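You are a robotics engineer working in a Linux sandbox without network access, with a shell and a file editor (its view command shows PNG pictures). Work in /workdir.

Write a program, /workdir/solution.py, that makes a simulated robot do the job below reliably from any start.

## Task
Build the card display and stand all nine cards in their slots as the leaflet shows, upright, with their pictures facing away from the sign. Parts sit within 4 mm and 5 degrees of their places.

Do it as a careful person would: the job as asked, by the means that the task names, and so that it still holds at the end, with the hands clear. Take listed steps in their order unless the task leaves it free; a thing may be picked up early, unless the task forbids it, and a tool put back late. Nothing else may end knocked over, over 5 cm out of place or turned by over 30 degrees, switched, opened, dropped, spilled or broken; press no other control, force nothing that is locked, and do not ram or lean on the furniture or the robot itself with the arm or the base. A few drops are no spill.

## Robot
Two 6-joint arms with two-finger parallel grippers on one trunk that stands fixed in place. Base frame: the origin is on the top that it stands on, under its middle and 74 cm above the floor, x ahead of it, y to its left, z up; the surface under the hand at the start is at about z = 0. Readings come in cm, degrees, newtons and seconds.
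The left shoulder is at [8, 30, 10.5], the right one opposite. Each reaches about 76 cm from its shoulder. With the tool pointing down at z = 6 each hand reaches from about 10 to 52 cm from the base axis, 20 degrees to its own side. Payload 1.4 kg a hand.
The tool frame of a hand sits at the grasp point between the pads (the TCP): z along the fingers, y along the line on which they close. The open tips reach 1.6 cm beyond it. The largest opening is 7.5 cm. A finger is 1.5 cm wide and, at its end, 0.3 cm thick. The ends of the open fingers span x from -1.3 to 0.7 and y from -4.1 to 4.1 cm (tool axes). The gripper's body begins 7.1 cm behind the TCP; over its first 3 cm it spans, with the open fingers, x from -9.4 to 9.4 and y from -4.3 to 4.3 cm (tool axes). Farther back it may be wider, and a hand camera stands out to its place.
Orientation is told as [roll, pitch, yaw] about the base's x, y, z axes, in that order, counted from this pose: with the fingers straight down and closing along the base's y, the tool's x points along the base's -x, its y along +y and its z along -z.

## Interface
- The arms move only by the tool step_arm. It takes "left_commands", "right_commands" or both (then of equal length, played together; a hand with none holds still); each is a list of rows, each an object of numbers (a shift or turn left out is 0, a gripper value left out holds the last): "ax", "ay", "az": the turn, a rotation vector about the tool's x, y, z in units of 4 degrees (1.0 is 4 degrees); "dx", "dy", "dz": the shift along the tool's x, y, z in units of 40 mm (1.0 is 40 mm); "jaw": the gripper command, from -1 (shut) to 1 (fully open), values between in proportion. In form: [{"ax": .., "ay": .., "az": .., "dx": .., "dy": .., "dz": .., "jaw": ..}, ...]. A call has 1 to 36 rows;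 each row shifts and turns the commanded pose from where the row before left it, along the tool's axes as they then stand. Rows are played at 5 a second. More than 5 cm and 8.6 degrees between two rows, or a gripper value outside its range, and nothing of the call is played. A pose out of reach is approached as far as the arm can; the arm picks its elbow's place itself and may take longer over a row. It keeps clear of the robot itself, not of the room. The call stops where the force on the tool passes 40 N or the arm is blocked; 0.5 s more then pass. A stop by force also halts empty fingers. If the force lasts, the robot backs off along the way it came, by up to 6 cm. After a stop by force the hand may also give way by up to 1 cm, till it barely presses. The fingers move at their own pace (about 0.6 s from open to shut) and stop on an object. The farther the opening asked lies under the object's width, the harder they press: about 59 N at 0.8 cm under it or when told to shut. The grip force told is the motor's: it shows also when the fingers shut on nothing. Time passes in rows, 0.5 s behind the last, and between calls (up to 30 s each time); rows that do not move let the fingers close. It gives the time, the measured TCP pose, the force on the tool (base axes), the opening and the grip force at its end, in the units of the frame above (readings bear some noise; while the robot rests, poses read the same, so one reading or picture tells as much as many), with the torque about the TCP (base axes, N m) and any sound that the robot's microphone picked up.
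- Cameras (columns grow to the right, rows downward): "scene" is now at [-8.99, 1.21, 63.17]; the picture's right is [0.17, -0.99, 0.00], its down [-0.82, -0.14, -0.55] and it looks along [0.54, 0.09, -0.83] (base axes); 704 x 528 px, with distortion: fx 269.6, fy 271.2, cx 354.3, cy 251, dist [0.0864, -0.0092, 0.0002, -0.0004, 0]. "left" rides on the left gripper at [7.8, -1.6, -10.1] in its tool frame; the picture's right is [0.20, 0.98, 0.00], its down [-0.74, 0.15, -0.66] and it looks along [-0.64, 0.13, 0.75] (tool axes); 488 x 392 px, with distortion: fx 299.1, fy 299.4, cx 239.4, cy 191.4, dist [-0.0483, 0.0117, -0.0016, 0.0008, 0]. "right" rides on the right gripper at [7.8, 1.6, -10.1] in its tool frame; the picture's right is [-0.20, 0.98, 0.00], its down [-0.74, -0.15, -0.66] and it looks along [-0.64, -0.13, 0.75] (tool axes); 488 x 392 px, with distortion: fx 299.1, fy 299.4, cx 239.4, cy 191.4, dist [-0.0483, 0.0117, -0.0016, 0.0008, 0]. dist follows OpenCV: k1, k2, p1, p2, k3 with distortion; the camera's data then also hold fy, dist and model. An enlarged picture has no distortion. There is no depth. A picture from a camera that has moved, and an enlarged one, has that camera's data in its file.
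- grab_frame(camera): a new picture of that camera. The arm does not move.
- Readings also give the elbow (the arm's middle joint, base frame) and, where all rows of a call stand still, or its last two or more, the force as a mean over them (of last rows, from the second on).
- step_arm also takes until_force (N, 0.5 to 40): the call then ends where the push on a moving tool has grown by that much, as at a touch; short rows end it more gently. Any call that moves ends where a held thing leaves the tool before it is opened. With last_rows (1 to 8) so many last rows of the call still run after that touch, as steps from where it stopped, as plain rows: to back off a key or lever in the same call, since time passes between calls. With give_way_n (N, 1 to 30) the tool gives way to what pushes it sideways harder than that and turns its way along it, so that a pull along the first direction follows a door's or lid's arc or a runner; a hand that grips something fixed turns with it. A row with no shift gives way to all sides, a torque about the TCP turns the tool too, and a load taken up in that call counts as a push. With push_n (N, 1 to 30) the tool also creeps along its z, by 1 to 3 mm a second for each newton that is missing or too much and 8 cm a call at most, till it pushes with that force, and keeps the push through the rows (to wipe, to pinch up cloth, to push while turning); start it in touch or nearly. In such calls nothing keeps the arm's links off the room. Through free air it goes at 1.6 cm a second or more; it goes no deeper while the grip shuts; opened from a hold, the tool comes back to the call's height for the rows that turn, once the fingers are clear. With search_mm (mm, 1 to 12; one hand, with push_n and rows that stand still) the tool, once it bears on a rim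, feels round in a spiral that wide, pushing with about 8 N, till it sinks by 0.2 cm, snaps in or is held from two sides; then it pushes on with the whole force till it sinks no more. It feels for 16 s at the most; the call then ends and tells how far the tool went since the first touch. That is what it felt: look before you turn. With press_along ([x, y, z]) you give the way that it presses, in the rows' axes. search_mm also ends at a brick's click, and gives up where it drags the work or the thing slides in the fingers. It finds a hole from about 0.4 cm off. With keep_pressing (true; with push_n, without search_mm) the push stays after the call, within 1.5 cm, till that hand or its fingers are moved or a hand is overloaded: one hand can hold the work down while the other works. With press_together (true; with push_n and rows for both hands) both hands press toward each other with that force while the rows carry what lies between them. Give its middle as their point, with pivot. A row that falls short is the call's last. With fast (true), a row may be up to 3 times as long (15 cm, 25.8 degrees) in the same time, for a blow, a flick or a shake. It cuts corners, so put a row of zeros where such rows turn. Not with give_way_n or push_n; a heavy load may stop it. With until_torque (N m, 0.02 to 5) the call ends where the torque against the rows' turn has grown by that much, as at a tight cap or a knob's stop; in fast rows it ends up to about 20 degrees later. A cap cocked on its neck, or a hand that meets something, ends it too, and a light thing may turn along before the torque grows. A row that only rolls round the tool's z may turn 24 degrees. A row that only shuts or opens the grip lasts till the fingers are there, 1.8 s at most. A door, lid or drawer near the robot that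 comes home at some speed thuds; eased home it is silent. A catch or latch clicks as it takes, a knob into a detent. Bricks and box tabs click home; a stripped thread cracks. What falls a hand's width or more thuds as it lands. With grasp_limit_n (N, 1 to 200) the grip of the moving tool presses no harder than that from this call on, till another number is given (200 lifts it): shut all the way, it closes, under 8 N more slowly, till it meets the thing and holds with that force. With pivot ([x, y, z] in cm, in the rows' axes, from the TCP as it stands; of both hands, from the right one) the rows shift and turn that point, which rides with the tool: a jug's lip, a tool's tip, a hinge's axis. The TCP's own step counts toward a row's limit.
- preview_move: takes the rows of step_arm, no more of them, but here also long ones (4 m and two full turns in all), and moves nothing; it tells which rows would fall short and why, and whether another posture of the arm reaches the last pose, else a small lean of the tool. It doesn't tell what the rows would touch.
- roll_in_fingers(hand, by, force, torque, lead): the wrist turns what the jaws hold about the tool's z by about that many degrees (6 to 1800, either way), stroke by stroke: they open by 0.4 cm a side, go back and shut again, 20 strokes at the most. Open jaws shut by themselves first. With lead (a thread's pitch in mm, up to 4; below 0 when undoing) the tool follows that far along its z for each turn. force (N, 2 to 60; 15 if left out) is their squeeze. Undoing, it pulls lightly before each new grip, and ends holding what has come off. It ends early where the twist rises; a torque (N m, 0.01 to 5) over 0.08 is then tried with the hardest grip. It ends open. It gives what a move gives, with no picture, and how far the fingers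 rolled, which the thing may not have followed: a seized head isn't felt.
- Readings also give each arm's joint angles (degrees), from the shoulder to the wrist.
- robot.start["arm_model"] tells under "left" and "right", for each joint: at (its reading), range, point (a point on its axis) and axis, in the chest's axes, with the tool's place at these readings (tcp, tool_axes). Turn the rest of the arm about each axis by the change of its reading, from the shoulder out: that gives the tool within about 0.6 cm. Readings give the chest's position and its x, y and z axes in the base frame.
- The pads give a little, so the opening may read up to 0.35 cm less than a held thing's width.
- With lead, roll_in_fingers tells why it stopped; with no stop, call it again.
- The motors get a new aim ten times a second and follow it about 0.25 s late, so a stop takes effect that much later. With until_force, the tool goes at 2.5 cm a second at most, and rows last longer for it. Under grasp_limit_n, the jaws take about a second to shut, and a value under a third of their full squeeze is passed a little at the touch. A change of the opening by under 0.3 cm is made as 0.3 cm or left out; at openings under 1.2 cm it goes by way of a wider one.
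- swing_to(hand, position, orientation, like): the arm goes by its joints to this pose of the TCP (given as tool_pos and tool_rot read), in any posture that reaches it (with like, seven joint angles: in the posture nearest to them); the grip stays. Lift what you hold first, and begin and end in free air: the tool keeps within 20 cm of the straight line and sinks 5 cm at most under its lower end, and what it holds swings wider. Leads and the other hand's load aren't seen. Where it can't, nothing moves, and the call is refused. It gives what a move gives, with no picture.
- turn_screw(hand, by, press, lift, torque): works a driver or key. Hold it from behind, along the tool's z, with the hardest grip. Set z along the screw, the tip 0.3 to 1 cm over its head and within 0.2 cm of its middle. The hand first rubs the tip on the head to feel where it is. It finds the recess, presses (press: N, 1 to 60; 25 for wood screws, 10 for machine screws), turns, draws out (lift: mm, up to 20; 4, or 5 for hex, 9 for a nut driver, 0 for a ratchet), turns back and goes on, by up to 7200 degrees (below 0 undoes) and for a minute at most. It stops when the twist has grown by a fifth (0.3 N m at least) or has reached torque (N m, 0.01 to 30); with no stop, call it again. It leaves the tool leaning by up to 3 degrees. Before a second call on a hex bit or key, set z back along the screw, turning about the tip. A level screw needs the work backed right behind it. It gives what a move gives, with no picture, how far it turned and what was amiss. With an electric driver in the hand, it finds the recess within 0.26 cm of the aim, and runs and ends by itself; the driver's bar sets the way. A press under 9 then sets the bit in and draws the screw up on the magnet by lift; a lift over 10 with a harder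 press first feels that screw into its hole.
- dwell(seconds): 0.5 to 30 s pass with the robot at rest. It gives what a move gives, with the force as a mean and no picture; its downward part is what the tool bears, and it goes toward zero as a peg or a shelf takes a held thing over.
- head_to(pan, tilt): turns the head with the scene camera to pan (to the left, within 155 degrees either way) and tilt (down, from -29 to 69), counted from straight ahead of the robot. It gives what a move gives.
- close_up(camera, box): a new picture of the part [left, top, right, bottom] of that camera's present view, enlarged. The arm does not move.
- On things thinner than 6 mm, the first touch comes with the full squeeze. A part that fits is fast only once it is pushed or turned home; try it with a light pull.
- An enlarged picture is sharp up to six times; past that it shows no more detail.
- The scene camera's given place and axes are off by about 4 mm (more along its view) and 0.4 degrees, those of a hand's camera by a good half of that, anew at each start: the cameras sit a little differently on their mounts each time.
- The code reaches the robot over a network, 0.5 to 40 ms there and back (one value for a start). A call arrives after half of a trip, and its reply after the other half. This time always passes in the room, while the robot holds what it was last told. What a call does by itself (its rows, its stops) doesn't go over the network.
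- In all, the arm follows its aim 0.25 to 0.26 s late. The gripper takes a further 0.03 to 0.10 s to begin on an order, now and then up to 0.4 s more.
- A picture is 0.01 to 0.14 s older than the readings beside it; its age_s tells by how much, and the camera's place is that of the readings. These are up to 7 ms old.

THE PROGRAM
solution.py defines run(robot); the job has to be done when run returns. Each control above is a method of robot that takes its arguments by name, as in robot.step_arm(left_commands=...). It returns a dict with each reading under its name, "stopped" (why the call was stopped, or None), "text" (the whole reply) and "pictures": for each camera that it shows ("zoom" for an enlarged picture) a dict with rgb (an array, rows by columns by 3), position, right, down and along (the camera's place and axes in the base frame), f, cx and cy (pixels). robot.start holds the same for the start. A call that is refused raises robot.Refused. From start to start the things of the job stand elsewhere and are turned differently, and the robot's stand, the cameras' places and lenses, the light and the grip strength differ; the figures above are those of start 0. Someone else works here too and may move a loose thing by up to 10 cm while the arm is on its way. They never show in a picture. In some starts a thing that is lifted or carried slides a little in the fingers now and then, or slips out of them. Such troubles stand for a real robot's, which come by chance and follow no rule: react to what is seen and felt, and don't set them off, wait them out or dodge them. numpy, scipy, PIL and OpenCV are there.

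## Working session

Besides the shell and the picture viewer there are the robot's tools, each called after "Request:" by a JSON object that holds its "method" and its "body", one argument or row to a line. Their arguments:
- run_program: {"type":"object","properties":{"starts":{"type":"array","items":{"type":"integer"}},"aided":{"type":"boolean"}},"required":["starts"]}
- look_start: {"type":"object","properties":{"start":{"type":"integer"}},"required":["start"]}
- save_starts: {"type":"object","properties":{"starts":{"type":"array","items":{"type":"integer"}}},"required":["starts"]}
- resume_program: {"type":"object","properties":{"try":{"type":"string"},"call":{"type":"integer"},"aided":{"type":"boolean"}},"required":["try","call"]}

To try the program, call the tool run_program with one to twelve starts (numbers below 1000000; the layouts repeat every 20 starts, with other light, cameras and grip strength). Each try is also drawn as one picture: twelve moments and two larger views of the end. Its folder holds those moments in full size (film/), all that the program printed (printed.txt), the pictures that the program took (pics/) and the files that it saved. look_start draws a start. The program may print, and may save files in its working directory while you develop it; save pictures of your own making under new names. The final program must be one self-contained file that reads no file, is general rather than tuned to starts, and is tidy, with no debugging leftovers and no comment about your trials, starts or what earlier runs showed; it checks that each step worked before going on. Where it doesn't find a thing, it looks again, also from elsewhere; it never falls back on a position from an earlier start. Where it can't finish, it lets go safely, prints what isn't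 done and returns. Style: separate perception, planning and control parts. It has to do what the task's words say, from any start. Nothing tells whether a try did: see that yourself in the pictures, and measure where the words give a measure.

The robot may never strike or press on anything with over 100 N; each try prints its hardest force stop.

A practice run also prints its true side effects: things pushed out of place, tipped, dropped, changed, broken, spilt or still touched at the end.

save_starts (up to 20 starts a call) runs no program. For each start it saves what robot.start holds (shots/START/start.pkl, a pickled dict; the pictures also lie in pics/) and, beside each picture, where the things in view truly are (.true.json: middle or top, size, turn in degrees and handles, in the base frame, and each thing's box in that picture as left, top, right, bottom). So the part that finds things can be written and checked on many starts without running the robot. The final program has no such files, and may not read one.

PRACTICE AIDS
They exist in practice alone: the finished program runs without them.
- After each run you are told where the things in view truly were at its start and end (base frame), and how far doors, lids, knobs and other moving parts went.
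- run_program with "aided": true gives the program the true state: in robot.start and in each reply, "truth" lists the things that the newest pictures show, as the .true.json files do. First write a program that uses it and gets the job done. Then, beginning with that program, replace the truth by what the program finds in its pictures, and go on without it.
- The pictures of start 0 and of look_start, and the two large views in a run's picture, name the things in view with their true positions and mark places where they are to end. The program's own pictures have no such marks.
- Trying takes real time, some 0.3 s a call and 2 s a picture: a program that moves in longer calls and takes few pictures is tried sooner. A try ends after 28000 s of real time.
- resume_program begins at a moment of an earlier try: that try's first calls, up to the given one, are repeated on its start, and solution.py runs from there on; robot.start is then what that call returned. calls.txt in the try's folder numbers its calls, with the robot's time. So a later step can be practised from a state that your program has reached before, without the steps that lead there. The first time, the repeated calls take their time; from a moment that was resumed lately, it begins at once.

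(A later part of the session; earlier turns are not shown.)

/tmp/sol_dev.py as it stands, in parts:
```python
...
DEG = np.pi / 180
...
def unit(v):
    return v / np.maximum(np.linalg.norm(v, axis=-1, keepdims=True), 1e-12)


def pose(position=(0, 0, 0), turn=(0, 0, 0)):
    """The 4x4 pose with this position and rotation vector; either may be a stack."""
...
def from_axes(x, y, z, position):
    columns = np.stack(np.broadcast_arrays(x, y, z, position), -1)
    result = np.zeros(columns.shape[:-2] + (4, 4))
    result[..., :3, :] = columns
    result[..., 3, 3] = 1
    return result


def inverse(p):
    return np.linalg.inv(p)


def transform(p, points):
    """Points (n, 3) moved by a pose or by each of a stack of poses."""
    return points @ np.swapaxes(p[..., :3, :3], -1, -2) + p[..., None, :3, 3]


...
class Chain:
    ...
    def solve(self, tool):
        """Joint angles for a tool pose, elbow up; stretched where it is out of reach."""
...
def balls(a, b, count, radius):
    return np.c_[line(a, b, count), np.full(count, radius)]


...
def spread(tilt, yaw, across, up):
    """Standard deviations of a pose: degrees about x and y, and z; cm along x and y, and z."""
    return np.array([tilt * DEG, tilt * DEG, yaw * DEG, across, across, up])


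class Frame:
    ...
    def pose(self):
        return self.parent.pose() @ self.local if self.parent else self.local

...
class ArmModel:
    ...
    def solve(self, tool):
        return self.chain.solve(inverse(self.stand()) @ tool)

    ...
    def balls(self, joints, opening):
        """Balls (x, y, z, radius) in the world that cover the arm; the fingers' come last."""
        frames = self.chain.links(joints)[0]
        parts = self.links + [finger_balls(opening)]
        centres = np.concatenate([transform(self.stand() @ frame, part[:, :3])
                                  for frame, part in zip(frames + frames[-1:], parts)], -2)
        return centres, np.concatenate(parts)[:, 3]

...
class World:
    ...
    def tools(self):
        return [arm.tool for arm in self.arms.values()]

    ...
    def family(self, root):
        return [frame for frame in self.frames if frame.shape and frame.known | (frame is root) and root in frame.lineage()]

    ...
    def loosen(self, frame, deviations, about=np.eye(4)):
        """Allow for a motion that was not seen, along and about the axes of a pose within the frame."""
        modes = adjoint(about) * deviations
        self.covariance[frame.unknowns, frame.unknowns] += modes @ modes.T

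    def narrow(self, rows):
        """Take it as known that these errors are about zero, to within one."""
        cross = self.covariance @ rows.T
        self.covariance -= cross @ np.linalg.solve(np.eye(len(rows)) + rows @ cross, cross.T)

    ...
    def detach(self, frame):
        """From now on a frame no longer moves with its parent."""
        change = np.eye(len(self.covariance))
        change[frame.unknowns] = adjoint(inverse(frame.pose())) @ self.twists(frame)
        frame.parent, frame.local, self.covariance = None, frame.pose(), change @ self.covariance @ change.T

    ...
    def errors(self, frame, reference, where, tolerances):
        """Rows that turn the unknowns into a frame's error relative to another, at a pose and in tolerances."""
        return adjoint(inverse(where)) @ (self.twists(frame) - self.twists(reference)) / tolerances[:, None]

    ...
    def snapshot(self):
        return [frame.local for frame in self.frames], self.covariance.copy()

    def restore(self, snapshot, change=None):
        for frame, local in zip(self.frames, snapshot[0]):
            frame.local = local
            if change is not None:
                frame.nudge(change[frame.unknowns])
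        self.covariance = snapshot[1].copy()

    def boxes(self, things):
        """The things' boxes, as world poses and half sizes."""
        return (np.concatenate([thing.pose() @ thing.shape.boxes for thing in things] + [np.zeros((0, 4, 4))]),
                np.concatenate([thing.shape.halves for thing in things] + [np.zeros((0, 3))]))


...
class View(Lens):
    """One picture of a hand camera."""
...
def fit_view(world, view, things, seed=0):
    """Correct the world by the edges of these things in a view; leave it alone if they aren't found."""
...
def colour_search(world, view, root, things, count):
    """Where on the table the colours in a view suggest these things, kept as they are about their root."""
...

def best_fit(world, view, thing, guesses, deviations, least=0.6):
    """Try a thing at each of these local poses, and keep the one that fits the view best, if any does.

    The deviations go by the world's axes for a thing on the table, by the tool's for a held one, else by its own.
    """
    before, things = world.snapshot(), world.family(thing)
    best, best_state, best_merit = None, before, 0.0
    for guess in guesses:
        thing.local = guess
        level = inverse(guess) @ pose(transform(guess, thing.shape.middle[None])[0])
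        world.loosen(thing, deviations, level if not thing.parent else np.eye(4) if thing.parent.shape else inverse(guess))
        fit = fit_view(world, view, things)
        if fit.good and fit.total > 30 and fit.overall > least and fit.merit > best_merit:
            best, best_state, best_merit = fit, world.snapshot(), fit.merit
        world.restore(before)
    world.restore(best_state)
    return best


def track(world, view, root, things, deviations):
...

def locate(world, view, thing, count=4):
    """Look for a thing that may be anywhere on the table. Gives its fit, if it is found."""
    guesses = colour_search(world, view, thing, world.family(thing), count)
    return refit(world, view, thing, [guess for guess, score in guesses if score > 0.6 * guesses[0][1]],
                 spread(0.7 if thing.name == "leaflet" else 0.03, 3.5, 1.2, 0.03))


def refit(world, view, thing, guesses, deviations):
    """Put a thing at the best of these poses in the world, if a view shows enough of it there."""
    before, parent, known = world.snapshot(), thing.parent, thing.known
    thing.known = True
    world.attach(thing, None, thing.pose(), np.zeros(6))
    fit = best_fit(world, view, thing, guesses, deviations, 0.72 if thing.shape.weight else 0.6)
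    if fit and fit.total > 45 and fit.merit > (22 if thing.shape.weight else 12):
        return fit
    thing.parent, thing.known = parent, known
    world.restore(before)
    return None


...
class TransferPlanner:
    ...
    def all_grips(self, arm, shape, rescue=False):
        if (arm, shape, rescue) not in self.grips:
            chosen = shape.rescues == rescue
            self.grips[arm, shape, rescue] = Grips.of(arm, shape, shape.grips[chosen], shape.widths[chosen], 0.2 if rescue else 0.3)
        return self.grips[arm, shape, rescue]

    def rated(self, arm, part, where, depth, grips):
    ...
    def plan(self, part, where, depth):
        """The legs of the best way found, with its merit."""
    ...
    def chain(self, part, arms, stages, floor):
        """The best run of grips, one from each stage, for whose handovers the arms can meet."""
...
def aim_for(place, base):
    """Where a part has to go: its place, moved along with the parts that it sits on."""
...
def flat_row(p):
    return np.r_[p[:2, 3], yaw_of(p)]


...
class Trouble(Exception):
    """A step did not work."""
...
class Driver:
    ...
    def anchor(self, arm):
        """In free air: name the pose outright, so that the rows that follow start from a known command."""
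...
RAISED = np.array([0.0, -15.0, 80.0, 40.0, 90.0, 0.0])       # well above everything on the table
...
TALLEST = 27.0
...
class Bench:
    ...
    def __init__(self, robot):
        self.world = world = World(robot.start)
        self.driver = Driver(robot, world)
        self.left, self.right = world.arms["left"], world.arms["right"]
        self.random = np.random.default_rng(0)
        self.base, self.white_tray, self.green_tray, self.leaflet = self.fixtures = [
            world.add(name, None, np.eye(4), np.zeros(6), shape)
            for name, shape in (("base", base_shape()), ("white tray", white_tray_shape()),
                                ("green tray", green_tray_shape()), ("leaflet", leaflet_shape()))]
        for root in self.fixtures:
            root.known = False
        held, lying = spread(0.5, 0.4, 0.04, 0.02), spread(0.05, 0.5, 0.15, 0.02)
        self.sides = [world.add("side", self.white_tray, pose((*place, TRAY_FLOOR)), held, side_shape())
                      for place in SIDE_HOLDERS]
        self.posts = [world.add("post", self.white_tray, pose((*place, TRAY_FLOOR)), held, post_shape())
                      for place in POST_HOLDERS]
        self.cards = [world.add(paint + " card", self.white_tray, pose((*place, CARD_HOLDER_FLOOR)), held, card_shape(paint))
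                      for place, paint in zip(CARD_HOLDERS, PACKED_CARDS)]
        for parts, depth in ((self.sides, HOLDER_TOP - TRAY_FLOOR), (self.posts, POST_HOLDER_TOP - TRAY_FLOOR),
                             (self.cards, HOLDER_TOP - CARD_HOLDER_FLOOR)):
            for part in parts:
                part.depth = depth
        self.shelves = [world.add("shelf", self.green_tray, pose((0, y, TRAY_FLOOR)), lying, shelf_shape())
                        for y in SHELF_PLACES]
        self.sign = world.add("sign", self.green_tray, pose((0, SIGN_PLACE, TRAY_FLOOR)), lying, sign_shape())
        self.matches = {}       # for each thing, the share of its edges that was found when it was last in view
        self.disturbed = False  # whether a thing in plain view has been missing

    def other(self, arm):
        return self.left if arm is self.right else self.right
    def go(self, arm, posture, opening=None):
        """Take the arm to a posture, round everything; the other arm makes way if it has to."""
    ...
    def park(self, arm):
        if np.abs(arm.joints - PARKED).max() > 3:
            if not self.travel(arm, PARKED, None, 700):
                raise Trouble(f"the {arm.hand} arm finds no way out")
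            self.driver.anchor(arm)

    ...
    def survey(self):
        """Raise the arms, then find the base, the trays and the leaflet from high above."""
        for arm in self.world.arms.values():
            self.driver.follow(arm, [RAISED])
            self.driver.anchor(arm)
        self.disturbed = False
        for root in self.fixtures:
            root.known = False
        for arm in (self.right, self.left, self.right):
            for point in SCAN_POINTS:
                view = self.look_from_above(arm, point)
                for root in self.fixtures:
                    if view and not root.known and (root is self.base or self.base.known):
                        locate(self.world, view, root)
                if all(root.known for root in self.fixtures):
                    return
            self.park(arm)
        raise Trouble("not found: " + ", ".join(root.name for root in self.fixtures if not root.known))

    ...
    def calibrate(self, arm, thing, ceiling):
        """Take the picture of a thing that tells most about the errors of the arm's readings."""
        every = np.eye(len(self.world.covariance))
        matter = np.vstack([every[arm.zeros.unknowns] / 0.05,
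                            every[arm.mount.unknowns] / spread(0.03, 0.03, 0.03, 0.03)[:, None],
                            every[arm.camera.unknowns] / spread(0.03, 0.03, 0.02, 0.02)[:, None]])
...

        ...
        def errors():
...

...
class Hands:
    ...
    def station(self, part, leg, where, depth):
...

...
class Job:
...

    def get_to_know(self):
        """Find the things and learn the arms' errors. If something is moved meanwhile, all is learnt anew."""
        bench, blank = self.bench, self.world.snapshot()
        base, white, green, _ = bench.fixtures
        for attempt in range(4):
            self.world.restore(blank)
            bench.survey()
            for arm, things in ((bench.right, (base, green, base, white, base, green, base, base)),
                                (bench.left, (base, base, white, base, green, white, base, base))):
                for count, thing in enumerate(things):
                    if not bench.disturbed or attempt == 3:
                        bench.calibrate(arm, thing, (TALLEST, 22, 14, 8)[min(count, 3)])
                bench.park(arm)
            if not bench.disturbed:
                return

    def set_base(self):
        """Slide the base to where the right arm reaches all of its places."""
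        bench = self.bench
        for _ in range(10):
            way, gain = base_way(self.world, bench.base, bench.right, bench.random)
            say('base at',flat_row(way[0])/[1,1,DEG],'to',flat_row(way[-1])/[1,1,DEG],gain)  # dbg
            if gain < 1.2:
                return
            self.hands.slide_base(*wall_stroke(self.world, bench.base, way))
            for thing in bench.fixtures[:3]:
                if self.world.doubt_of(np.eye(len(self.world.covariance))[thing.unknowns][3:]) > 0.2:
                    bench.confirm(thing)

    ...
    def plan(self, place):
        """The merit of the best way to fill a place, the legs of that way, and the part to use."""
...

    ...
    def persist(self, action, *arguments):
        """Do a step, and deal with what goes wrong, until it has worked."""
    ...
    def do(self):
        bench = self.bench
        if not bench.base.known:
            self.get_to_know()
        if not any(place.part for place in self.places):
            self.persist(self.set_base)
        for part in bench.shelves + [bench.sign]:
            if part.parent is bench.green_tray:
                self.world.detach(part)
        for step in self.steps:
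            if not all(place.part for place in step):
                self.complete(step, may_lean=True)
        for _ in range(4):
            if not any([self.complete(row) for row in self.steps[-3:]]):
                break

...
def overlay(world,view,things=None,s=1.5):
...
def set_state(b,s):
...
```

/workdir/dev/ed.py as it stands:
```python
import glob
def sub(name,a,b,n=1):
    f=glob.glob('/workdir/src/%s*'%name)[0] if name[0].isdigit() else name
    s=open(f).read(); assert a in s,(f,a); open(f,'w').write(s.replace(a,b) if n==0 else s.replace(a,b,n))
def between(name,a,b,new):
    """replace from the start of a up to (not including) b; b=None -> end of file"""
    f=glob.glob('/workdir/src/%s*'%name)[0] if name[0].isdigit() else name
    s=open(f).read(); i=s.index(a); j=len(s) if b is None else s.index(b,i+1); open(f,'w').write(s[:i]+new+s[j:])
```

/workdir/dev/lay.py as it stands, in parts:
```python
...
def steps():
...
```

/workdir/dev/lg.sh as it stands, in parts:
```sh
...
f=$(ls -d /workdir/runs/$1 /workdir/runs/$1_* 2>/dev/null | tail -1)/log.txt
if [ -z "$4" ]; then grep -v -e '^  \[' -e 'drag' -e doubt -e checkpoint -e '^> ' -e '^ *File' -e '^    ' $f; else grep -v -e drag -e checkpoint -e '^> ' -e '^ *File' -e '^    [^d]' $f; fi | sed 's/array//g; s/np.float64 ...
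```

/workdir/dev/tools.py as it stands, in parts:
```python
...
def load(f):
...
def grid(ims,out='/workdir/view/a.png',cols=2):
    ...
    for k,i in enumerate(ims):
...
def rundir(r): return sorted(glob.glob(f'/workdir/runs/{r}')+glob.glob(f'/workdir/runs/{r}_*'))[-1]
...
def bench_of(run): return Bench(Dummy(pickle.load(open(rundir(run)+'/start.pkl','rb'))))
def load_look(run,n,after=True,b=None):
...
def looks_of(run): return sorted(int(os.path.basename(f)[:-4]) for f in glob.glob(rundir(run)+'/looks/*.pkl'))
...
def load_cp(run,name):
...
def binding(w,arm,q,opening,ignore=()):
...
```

View /workdir/view/a.png

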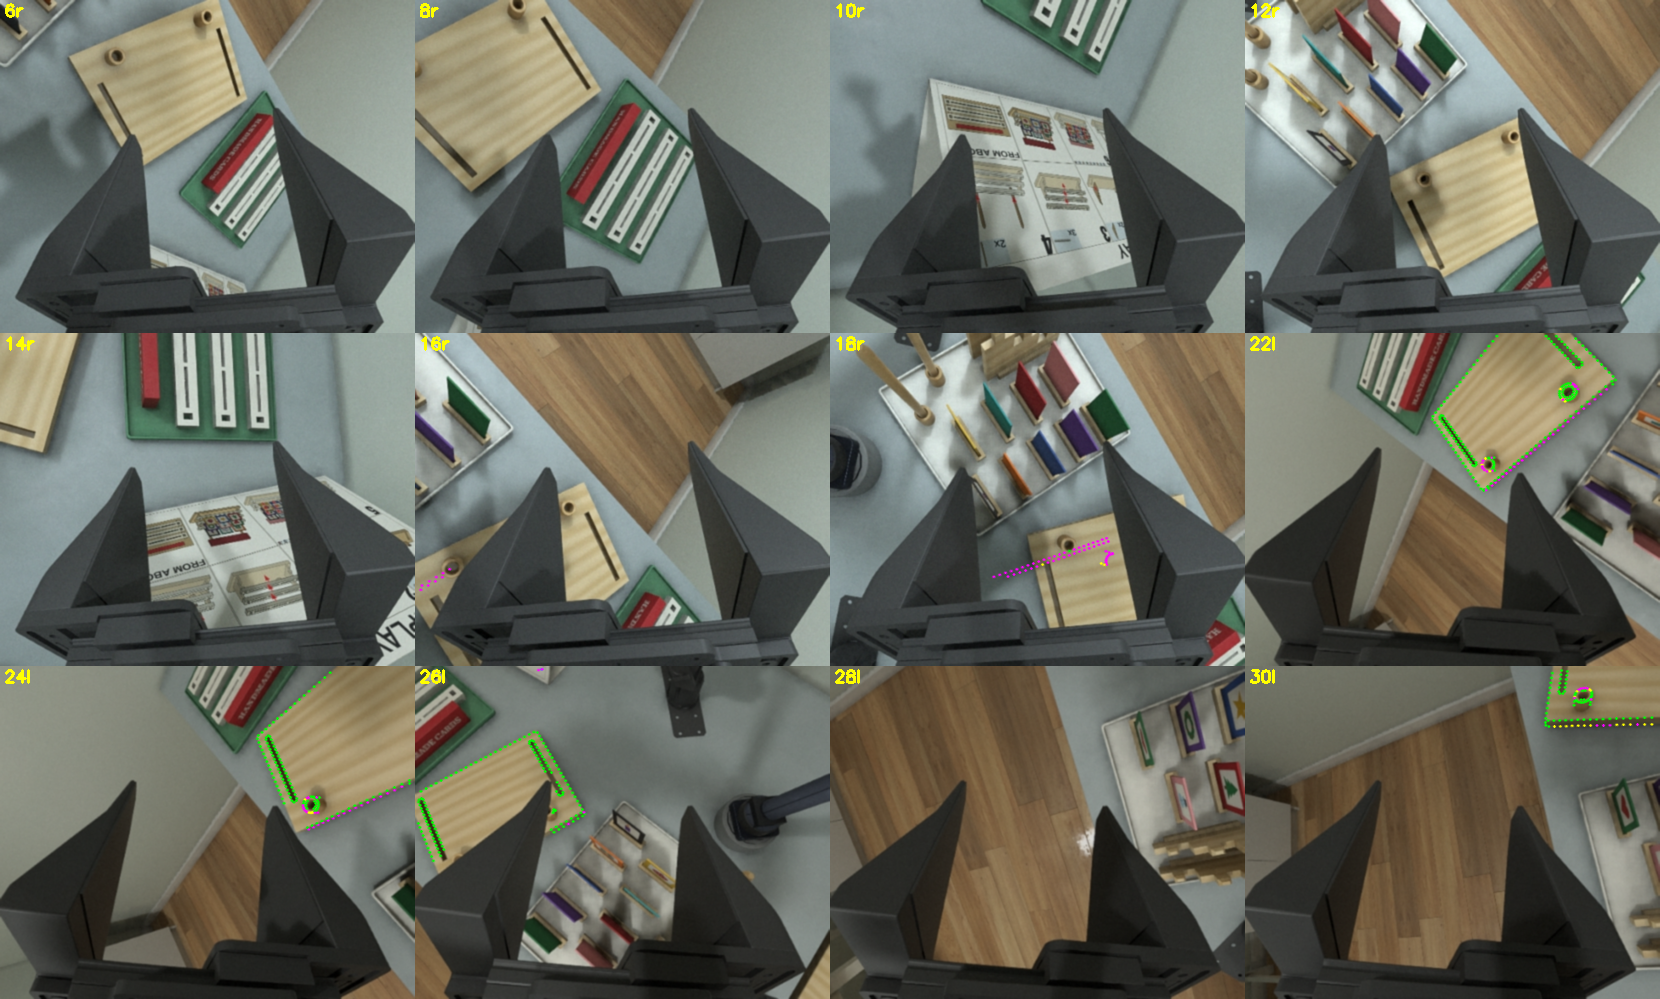

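```bash
cd /workdir/dev; cat > t76.py <<'E'
from tools import *
run=sys.argv[1]; b=bench_of(run); ims=[]
for n in map(int,sys.argv[2:]):
    _,a,v=load_look(run,n,False,b); w=b.world
    for thing in (b.base,b.green_tray):
      gs=colour_search(w,v,thing,w.family(thing),6); print(n,thing.name)
      for g,s in gs[:4]:
        before=w.snapshot(); thing.known=True; thing.local=g; w.loosen(thing,spread(.03,3.5,1.2,.03)); f=fit_view(w,v,w.family(thing))
        print('   ',flat_row(g)/[1,1,DEG],'%.2f'%s,'%d %.2f %.2f'%(f.total,f.overall,f.weakest),f.good,flat_row(thing.local)/[1,1,DEG],a.zeros.local)
        if g is gs[0][0] and thing is b.base: ims.append(overlay(w,v,s=1))
        w.restore(before); thing.known=False
grid(ims,cols=4)
E
python3 t76.py 046_start44 6 8 12 14; grep -n 'def base_shape' -A24 ../src/20_kit.py; grep -n 'COLOURS' -A8 ../src/20_kit.py | head -14
```

```text
6 base
    [54. -6. 25.] 0.57 208 0.48 0.33 False [54. -6. 25.] [0. 0. 0. 0. 0. 0.]
    [  54.   -6. -155.] 0.57 201 0.46 0.36 False [  54.   -6. -155.] [0. 0. 0. 0. 0. 0.]
    [ 55.  -5. -45.] 0.42 186 0.17 0.16 False [ 55.  -5. -45.] [0. 0. 0. 0. 0. 0.]
    [ 55.  -5. 135.] 0.42 197 0.14 0.13 False [ 55.  -5. 135.] [0. 0. 0. 0. 0. 0.]
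6 green tray
    [96.  4. 85.] 0.28 309 0.14 0.13 False [96.  4. 85.] [0. 0. 0. 0. 0. 0.]
    [ 94.  -2. -20.] 0.23 209 0.15 0.13 False [ 94.  -2. -20.] [0. 0. 0. 0. 0. 0.]
    [  96.    6. -135.] 0.23 285 0.18 0.17 False [  96.    6. -135.] [0. 0. 0. 0. 0. 0.]
    [  78.  -32. -140.] 0.23 361 0.48 0.28 False [  78.  -32. -140.] [0. 0. 0. 0. 0. 0.]
8 base
    [ 80.   6. 140.] 0.53 101 0.39 0.30 False [ 80.   6. 140.] [0. 0. 0. 0. 0. 0.]
    [ 80.   6. -40.] 0.53 90 0.41 0.29 False [ 80.   6. -40.] [0. 0. 0. 0. 0. 0.]
    [  85.    7. -130.] 0.52 106 0.31 0.22 False [  85.    7. -130.] [0. 0. 0. 0. 0. 0.]
    [85.  7. 50.] 0.52 97 0.39 0.31 False [85.  7. 50.] [0. 0. 0. 0. 0. 0.]
8 green tray
    [97. -8. 45.] 0.21 345 0.19 0.17 False [97. -8. 45.] [0. 0. 0. 0. 0. 0.]
    [96. -3. 85.] 0.18 412 0.11 0.11 False [96. -3. 85.] [0. 0. 0. 0. 0. 0.]
    [ 96. -10.  95.] 0.18 401 0.14 0.14 False [ 96. -10.  95.] [0. 0. 0. 0. 0. 0.]
    [ 58. -14.  45.] 0.16 469 0.22 0.18 False [ 58. -14.  45.] [0. 0. 0. 0. 0. 0.]
12 base
    [ 75.  25. 105.] 0.71 159 0.20 0.17 False [ 75.  25. 105.] [0. 0. 0. 0. 0. 0.]
    [ 75.  25. -75.] 0.71 162 0.23 0.22 False [ 75.  25. -75.] [0. 0. 0. 0. 0. 0.]
    [91. 34. 15.] 0.70 161 0.21 0.22 False [91. 34. 15.] [0. 0. 0. 0. 0. 0.]
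    [  91.   34. -165.] 0.70 160 0.21 0.21 False [  91.   34. -165.] [0. 0. 0. 0. 0. 0.]
12 green tray
    [99. 11. 45.] 0.24 218 0.21 0.18 False [99. 11. 45.] [0. 0. 0. 0. 0. 0.]
    [96.  8. 90.] 0.23 259 0.11 0.11 False [96.  8. 90.] [0. 0. 0. 0. 0. 0.]
    [ 98.   5. -40.] 0.21 108 0.17 0.11 False [ 98.   5. -40.] [0. 0. 0. 0. 0. 0.]
    [ 98.   4. 130.] 0.21 229 0.17 0.11 False [ 98.   4. 130.] [0. 0. 0. 0. 0. 0.]
14 base
    [ 47. -12.  25.] 0.14 65 0.87 0.69 True [ 46.77 -13.86  29.29] [-0.02 -0.2  -0.12 -4.52 -0.1  -1.01]
    [  47.  -12. -155.] 0.14 82 0.57 0.30 True [  46.57  -13.95 -151.14] [-0.02 -0.2  -0.1  -3.7   0.71 -1.91]
    [ 41. -11. -80.] 0.13 105 0.37 0.37 False [ 41. -11. -80.] [0. 0. 0. 0. 0. 0.]
    [ 41. -11. 100.] 0.13 114 0.17 0.19 False [ 41. -11. 100.] [0. 0. 0. 0. 0. 0.]
14 green tray
    [ 50. -57. -50.] 0.19 348 0.27 0.21 False [ 50. -57. -50.] [0. 0. 0. 0. 0. 0.]
    [  72.  -35. -135.] 0.15 347 0.88 0.70 True [  69.58  -33.4  -139.41] [-0.01  0.23  0.15  4.15  0.16  5.68]
    [ 51. -55.  50.] 0.13 444 0.21 0.20 False [ 51. -55.  50.] [0. 0. 0. 0. 0. 0.]
    [ 96. -67.  90.] 0.13 437 0.09 0.10 False [ 96. -67.  90.] [0. 0. 0. 0. 0. 0.]
130:def base_shape():
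131-    shape = Shape("wood")
132-    shape.cuboid((-14, -10, 0), (14, 10, BASE_TOP))
133-    for side in (-1, 1):
134-        shape.hole(side * SLOT_X, SLOT_Y, BASE_TOP, 0.96, 13.56)
135-        shape.cylinder(side * SOCKET_X, SOCKET_Y, BASE_TOP, SOCKET_TOP, 1.2)
136-        shape.ring(side * SOCKET_X, SOCKET_Y, SOCKET_TOP, 0.78, Z, hole=True)
137-    for y in (-9, -3, 3, 9):
138-        shape.patch((-13, y, BASE_TOP), (13, y, BASE_TOP), 8)
139-    shape.surround(16.5, 12.5, BASE_TOP, 0.8)
140-    return shape.done()
141-
142-
143-def side_shape():
144-    shape = Shape("wood", 1, 0.55, (0, 1.4, 3.9))
145-    outline = [(6.55, 0), (6.75, 0.2), (6.75, STEP_TOPS[2])]
146-    for step in (2, 1, 0):
147-        y, z = (step - 1) * STEP_RUN, STEP_TOPS[step]
148-        shape.block((-0.45, y - STEP_RUN / 2, 0), (0.45, y + STEP_RUN / 2, z))
149-        shape.block((-0.45, y - 0.7, z), (0.45, y + 0.7, z + TAB_HEIGHT))
150-        shape.block((-0.25, y - 0.45, z + TAB_HEIGHT), (0.25, y + 0.45, z + TAB_HEIGHT + TAB_TIP))
151-        outline += [(y + 0.7, z), (y + 0.7, z + TAB_HEIGHT), (y - 0.7, z + TAB_HEIGHT), (y - 0.7, z),
152-                    (y - STEP_RUN / 2, z), (y - STEP_RUN / 2, STEP_TOPS[step - 1] if step else 0.2)]
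153-        shape.patch((0, y - 1.5, z), (0, y + 1.5, z), 3)
154-    shape.prism([(-0.45, y, z) for y, z in outline + [(-6.55, 0)]], (0.9, 0, 0))
8:COLOURS = {"wood": (215, 175, 120), "cream": (205, 198, 180), "sign": (165, 45, 45), "mat": (70, 110, 70),
9-           "tray": (200, 195, 185), "paper": (205, 198, 185), "ink": (125, 60, 55),
10-           "red": (150, 30, 35), "blue": (50, 75, 140), "yellow": (190, 155, 45),
11-           "green": (35, 100, 55), "pink": (205, 130, 140), "purple": (80, 45, 110), "orange": (200, 100, 30),
12-           "teal": (30, 110, 110), "black": (30, 28, 28)}
13:PAINTS = list(COLOURS)
14-
15-
16-def frame_points(half):
17-    """Points along the edges of a box."""
18-    grid = np.array(list(itertools.product(*(np.linspace(-h, h, 2 + int(h / 0.9)) for h in half))))
19-    return grid[np.isclose(np.abs(grid), half).sum(1) >= 2]
20-
21-
```

View /workdir/view/a.png

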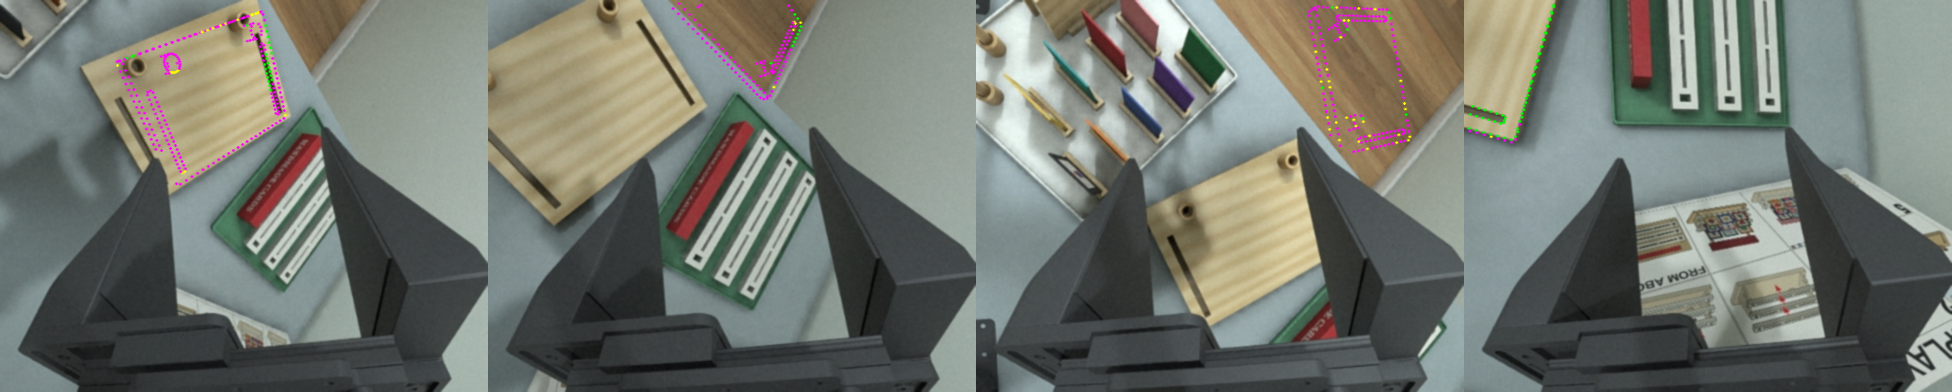

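```bash
cd /workdir/dev; cat > e4.py <<'E'
from ed import *
sub('40','''def best_fit(world, view, thing, guesses, deviations, least=0.6):
    """Try a thing at each of these local poses, and keep the one that fits the view best, if any does.

    The deviations go by the world's axes for a thing on the table, by the tool's for a held one, else by its own.
    """''','''def best_fit(world, view, thing, guesses, deviations, least=0.6, as_seen=False):
    """Try a thing at each of these local poses, and keep the one that fits the view best, if any does.

    The deviations go by the world's axes for a thing on the table, by the tool's for a held one, else by its own.
    Guesses that come from the view itself are as far off as the camera is.
    """''')
sub('40','''else inverse(guess))
        fit = fit_view(world, view, things)''','''else inverse(guess))
        if as_seen:
            middle, camera = guess @ level, view.camera.pose()
            sight = unit((middle - camera)[:3, 3])
            across = unit(np.cross(sight, camera[:3, 0]))
            ray = from_axes(across, np.cross(sight, across), sight, middle[:3, 3])
            world.loosen(thing, spread(0, 30, 30, 0), level)
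            world.narrow(world.errors(thing, view.camera, ray, deviations * (1, 1, 1, 1, 1, 1))[2:5])
        fit = fit_view(world, view, things)''')
sub('40',"deviations * (1, 1, 1, 1, 1, 1)","deviations")
sub('40',"0.72 if thing.shape.weight else 0.6)","0.72 if thing.shape.weight else 0.6, as_seen=True)")
sub('40',"def locate(world, view, thing, count=4):","def locate(world, view, thing, count=10):")
sub('40',"score > 0.6 * guesses[0][1]","score > 0.5 * guesses[0][1]")
E
python3 e4.py; cat > t77.py <<'E'
from tools import *
import re
# replay the survey offline on the stored first looks: first find of the base by an uncalibrated arm
for run in sys.argv[1:]:
    b=bench_of(run); w=b.world; blank=w.snapshot(); out=[]
    ns=looks_of(run); _,_,_=load_look(run,ns[0],False,b)
    cp=glob.glob(rundir(run)+'/cp_get_to_know*'); 
    if cp: set_state(b,pickle.load(open(cp[0],'rb'))[1]); true=flat_row(b.base.local); zs={h:a.zeros.local.copy() for h,a in w.arms.items()}
    else: true=np.array([45.9,-8.6,25*DEG]); zs={'right':np.array([0,.4,.4,5.7,-.3,3.9]),'left':np.zeros(6)}
    for n in ns[:7]:
        _,a,v=load_look(run,n,False,b); w.restore(blank)
        for r in b.fixtures: r.known=False
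        v=View(w,a,dict(pickle.load(open(rundir(run)+'/looks/%03d.pkl'%n,'rb'))[3],rgb=cv2.imdecode(pickle.load(open(rundir(run)+'/looks/%03d.pkl'%n,'rb'))[3]['rgb'],1)))
        f=locate(w,v,b.base)
        if not f: out.append('-'); continue
        e=flat_row(b.base.local)-true; e[2]=(e[2]+np.pi)%(2*np.pi)-np.pi; d=(a.zeros.local-zs[a.hand])[3]/np.sqrt(w.covariance[a.zeros.unknowns,a.zeros.unknowns][3,3])
        out.append('%d/%.2f e%.1f,%.0f z%.1f'%(f.total,f.overall,np.hypot(*e[:2]),e[2]/DEG,d))
    print(run,'J4 %.1f'%zs['right'][3],*out,sep=' | ')
E
(time python3 t77.py 046_start44 045_start44 046_start48 046_start47 046_start51 046_start52 046_start53) 2>&1 | grep -v -e '^$' -e user -e sys & python3 t77.py 046_start55 046_start56 045_start40 045_start43 045_start45 045_start46 045_start49 045_start50; wait
```

```text
046_start44 | J4 5.7 | 205/0.90 e0.6,2 z0.1 | 172/0.99 e0.1,1 z-0.0 | - | - | 65/0.90 e6.3,5 z-7.1 | - | -
045_start44 | J4 5.7 | 204/0.91 e0.7,2 z-0.0 | 175/0.99 e0.0,1 z0.0 | - | - | 65/0.90 e6.3,5 z-7.2 | - | -
046_start48 | J4 -3.1 | 224/0.87 e0.3,0 z-0.3 | 91/0.98 e0.4,-0 z-0.3 | - | - | - | - | -
046_start47 | J4 0.0 | 195/0.91 e0.6,1 z-0.7 | 112/1.00 e0.4,1 z-0.3 | - | - | - | - | -
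046_start51 | J4 2.6 | 201/0.86 e0.4,-2 z-1.7 | 110/0.94 e0.7,-2 z-1.8 | - | - | 251/0.81 e0.5,-2 z-1.0 | - | 248/0.75 e0.6,-0 z-0.1
046_start52 | J4 3.0 | 236/0.85 e0.5,0 z-1.0 | 96/0.68 e34.8,-92 z-0.4 | - | - | - | - | -
046_start53 | J4 4.1 | 213/0.93 e0.3,0 z-0.3 | 156/0.94 e0.3,-0 z-0.5 | - | - | 183/0.92 e0.4,0 z-0.5 | - | 250/0.87 e0.3,0 z-0.2
real	3m34.890s
046_start55 | J4 -3.0 | 223/0.90 e0.5,1 z0.3 | 83/1.00 e0.4,0 z0.1 | - | - | 233/0.87 e0.3,-0 z0.2 | - | 226/0.77 e0.8,-1 z0.7
046_start56 | J4 0.1 | 227/0.91 e0.6,1 z-0.4 | 112/0.98 e0.5,1 z-0.1 | - | - | - | - | -
045_start40 | J4 0.4 | 190/0.94 e0.2,1 z-0.6 | 125/0.79 e0.2,-180 z-0.5 | - | - | 237/0.94 e0.4,1 z-0.4 | - | 258/0.88 e0.3,1 z-0.6
045_start43 | J4 -1.0 | 215/0.87 e1.1,3 z0.8 | 111/0.99 e0.4,3 z1.4 | 89/0.92 e0.8,1 z-0.5 | - | - | - | -
045_start45 | J4 -1.2 | 220/0.89 e0.3,0 z0.0 | 100/0.98 e0.2,0 z0.1 | - | - | - | - | -
045_start46 | J4 -3.3 | 194/0.93 e0.8,3 z1.1 | 141/0.98 e0.8,2 z1.2 | - | - | - | - | -
045_start49 | J4 4.3 | 217/0.91 e0.4,1 z-0.4 | 138/1.00 e0.2,-0 z-0.5 | - | - | 238/0.87 e1.5,2 z-1.1 | - | 225/0.81 e1.3,3 z-0.9
045_start50 | J4 1.8 | 205/0.86 e0.2,1 z-0.5 | 103/0.97 e0.1,-0 z-0.4 | - | - | - | - | -
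```

```bash
cd /workdir/dev; cat > e5.py <<'E'
from ed import *
sub('40',"    if fit and fit.total > 45 and fit.merit > (22 if thing.shape.weight else 12):","    if fit and fit.total > 45 and fit.merit > (22 if thing.shape.weight else 12 if thing.name == \"leaflet\" else 45):")
between('80','    def get_to_know(','    def set_base(','''    def get_to_know(self):
        """Find the things and learn the arms' errors. If something is moved meanwhile, nothing learnt is trusted."""
        bench = self.bench
        base, white, green, _ = bench.fixtures
        bench.survey()
        for arm, things in ((bench.right, (base, green, base, white, base, green, base, base)),
                            (bench.left, (base, base, white, base, green, white, base, base))):
            for count, thing in enumerate(things):
                bench.calibrate(arm, thing, (TALLEST, 22, 14, 8)[min(count, 3)])
                if bench.disturbed:
                    raise Trouble("things do not stay where they are")
            bench.park(arm)

''')
sub('80',"            self.get_to_know()","            self.persist(self.get_to_know)")
between('70','''        """Raise the arms, then find''','''        for arm in (self.right, self.left, self.right):''','''        """Raise the arms, forget all, and find the base, the trays and the leaflet from high above."""
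        for arm in self.world.arms.values():
            self.go(arm, RAISED)
            self.driver.anchor(arm)
        self.world.restore(self.blank)
        self.disturbed = False
        for root in self.fixtures:
            root.known = False
''')
sub('70','''has been missing
''','''has been missing
        self.blank = world.snapshot()
''')
E
python3 e5.py; ls ../runs/046_start47/cp_* ../runs/046_start48/cp_*; cat > plot.py <<'E'
from tools import *
def plan_view(b,extra=(),s=6,box=(0,95,-70,35)):
    w=b.world; H,W=(box[1]-box[0])*s,(box[3]-box[2])*s; im=np.full((H,W,3),255,np.uint8)
    px=lambda p:(int((box[3]-p[1])*s),int((box[1]-p[0])*s))
    for t in w.things():
        P,hs=w.boxes([t])
        for p,h in zip(P,hs):
            c=transform(p,h*np.array(list(itertools.product((-1,1),repeat=3)))); hull=cv2.convexHull(np.array([px(q) for q in c])); cv2.polylines(im,[hull],True,(60,60,60),1)
    for a in w.arms.values():
        cv2.circle(im,px(a.chain.foot),6*s,(0,0,0),1)
    for a,q,col in extra:
        c,r=a.balls(q,2.0)
        for p,rr in zip(c,r): cv2.circle(im,px(p),max(1,int(rr*s)),col,1)
    return im
E
cat > t78.py <<'E'
from plot import *
ims=[]
for run in ('046_start47','046_start48'):
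    cp=sorted(glob.glob(rundir(run)+'/cp_fill*'),key=os.path.getmtime)[1][:-4].split('cp_')[1]
    b=load_cp(run,cp); j=b.job
    for p in b.shelves+[b.sign]:
        if p.parent is b.green_tray: b.world.detach(p)
    pl=j.steps[1][0]; m,legs,part=j.plan(pl); print(run,cp,'leaflet',flat_row(b.leaflet.local)/[1,1,DEG])
    g=j.planner.all_grips(b.right,part.shape); st=j.planner.rated(b.right,part,part.pose(),0,g); en=j.planner.rated(b.right,part,aim_for(pl,b.base),pl.depth,g)
    for nm,r in (('start',st),('end',en)):
        k=np.argsort(-r.merits)[:np.isfinite(r.merits).sum()]; print(nm,len(k),[(r.merits[i].round(1),r.poses[i,0,3],r.poses[i,2,3],r.poses[i,0,2].round(2)) for i in k[:9]])
    t=j.hands.station(part,legs[0],part.pose(),0).tools[0]; q=b.right.solve(t); print(q,binding(b.world,b.right,q,5.6,[part]))
    ims.append(plan_view(b,[(b.right,q,(0,0,255))]))
grid(ims)
E
python3 t78.py | sed 's/np.float64//g; s/np.int64//g' | cut -c1-400
```

```text
../runs/046_start47/cp_fill149.pkl
../runs/046_start47/cp_fill203.pkl
../runs/046_start47/cp_get_to_know59.pkl
../runs/046_start47/cp_hand_over171.pkl
../runs/046_start47/cp_set_base114.pkl
../runs/046_start47/cp_take122.pkl
../runs/046_start47/cp_take157.pkl
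../runs/046_start48/cp_fill156.pkl
../runs/046_start48/cp_fill211.pkl
../runs/046_start48/cp_fill285.pkl
../runs/046_start48/cp_fill330.pkl
../runs/046_start48/cp_get_to_know56.pkl
../runs/046_start48/cp_hand_over180.pkl
../runs/046_start48/cp_hand_over246.pkl
../runs/046_start48/cp_hand_over265.pkl
../runs/046_start48/cp_set_base115.pkl
../runs/046_start48/cp_take123.pkl
../runs/046_start48/cp_take164.pkl
../runs/046_start48/cp_take230.pkl
../runs/046_start48/cp_take309.pkl
plan front shelf -7.01 [('right', array([-12.5 ,   0.  ,   2.25]), array([ 0.67,  0.  , -0.74])), ('left', array([-3.5,  0. ,  0.8]), array([-0.1 ,  0.  ,  0.99])), ('right', array([0. , 0. , 1.5]), array([ 0.21,  0.  , -0.98]))]
046_start47 fill203 leaflet [ 49.88 -41.64 132.96]
start 1 [((-3.2), (-12.5), (2.25), (0.67))]
end 175 [((-0.6), (0.0), (1.5), (-0.21)), ((-0.6), (0.0), (1.5), (0.21)), ((-0.6), (0.0), (1.5), (0.1)), ((-0.6), (0.0), (1.5), (-0.1)), ((-0.6), (-3.5), (1.5), (0.1)), ((-0.6), (-3.5), (1.5), (-0.21)), ((-0.6), (-3.5), (1.5), (0.21)), ((-0.6), (0.0), (1.5), (-0.41)), ((-0.6), (0.0), (1.5), (0.41))]
[-15.13  35.14  86.68  28.51  58.23 -53.35] [((0.19), 'leaflet', 42), ((0.29), 'green tray', 48), ((0.93), 'sign', 69), ((1.46), 'shelf', 50)]
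plan front shelf -6.67 [('right', array([-12.5 ,   0.  ,   2.25]), array([ 0.67,  0.  , -0.74])), ('left', array([-3.5,  0. ,  0.8]), array([-0.1 ,  0.  ,  0.99])), ('right', array([0. , 0. , 1.5]), array([ 0.21,  0.  , -0.98]))]
046_start48 fill211 leaflet [ 50.4  -44.39 125.54]
start 5 [((-2.8), (-12.5), (2.25), (0.67)), ((-3.0), (-12.5), (1.95), (0.67)), ((-3.0), (-7.0), (2.25), (0.67)), ((-3.2), (-7.0), (1.95), (0.67)), ((-3.8), (-12.5), (2.25), (0.21))]
end 155 [((-0.6), (0.0), (1.5), (-0.21)), ((-0.6), (0.0), (1.5), (0.21)), ((-0.6), (-3.5), (1.5), (0.21)), ((-0.6), (0.0), (1.5), (0.41)), ((-0.6), (0.0), (1.5), (-0.41)), ((-0.6), (0.0), (1.5), (-0.31)), ((-0.6), (0.0), (1.5), (0.31)), ((-0.7), (-3.5), (1.5), (0.1)), ((-0.7), (0.0), (1.95), (0.41))]
[-16.28  35.78  85.05  36.16  54.12 -53.83] [((0.1), 'leaflet', 42), ((0.67), 'green tray', 48), ((1.23), 'shelf', 54), ((1.37), 'sign', 63)]
```

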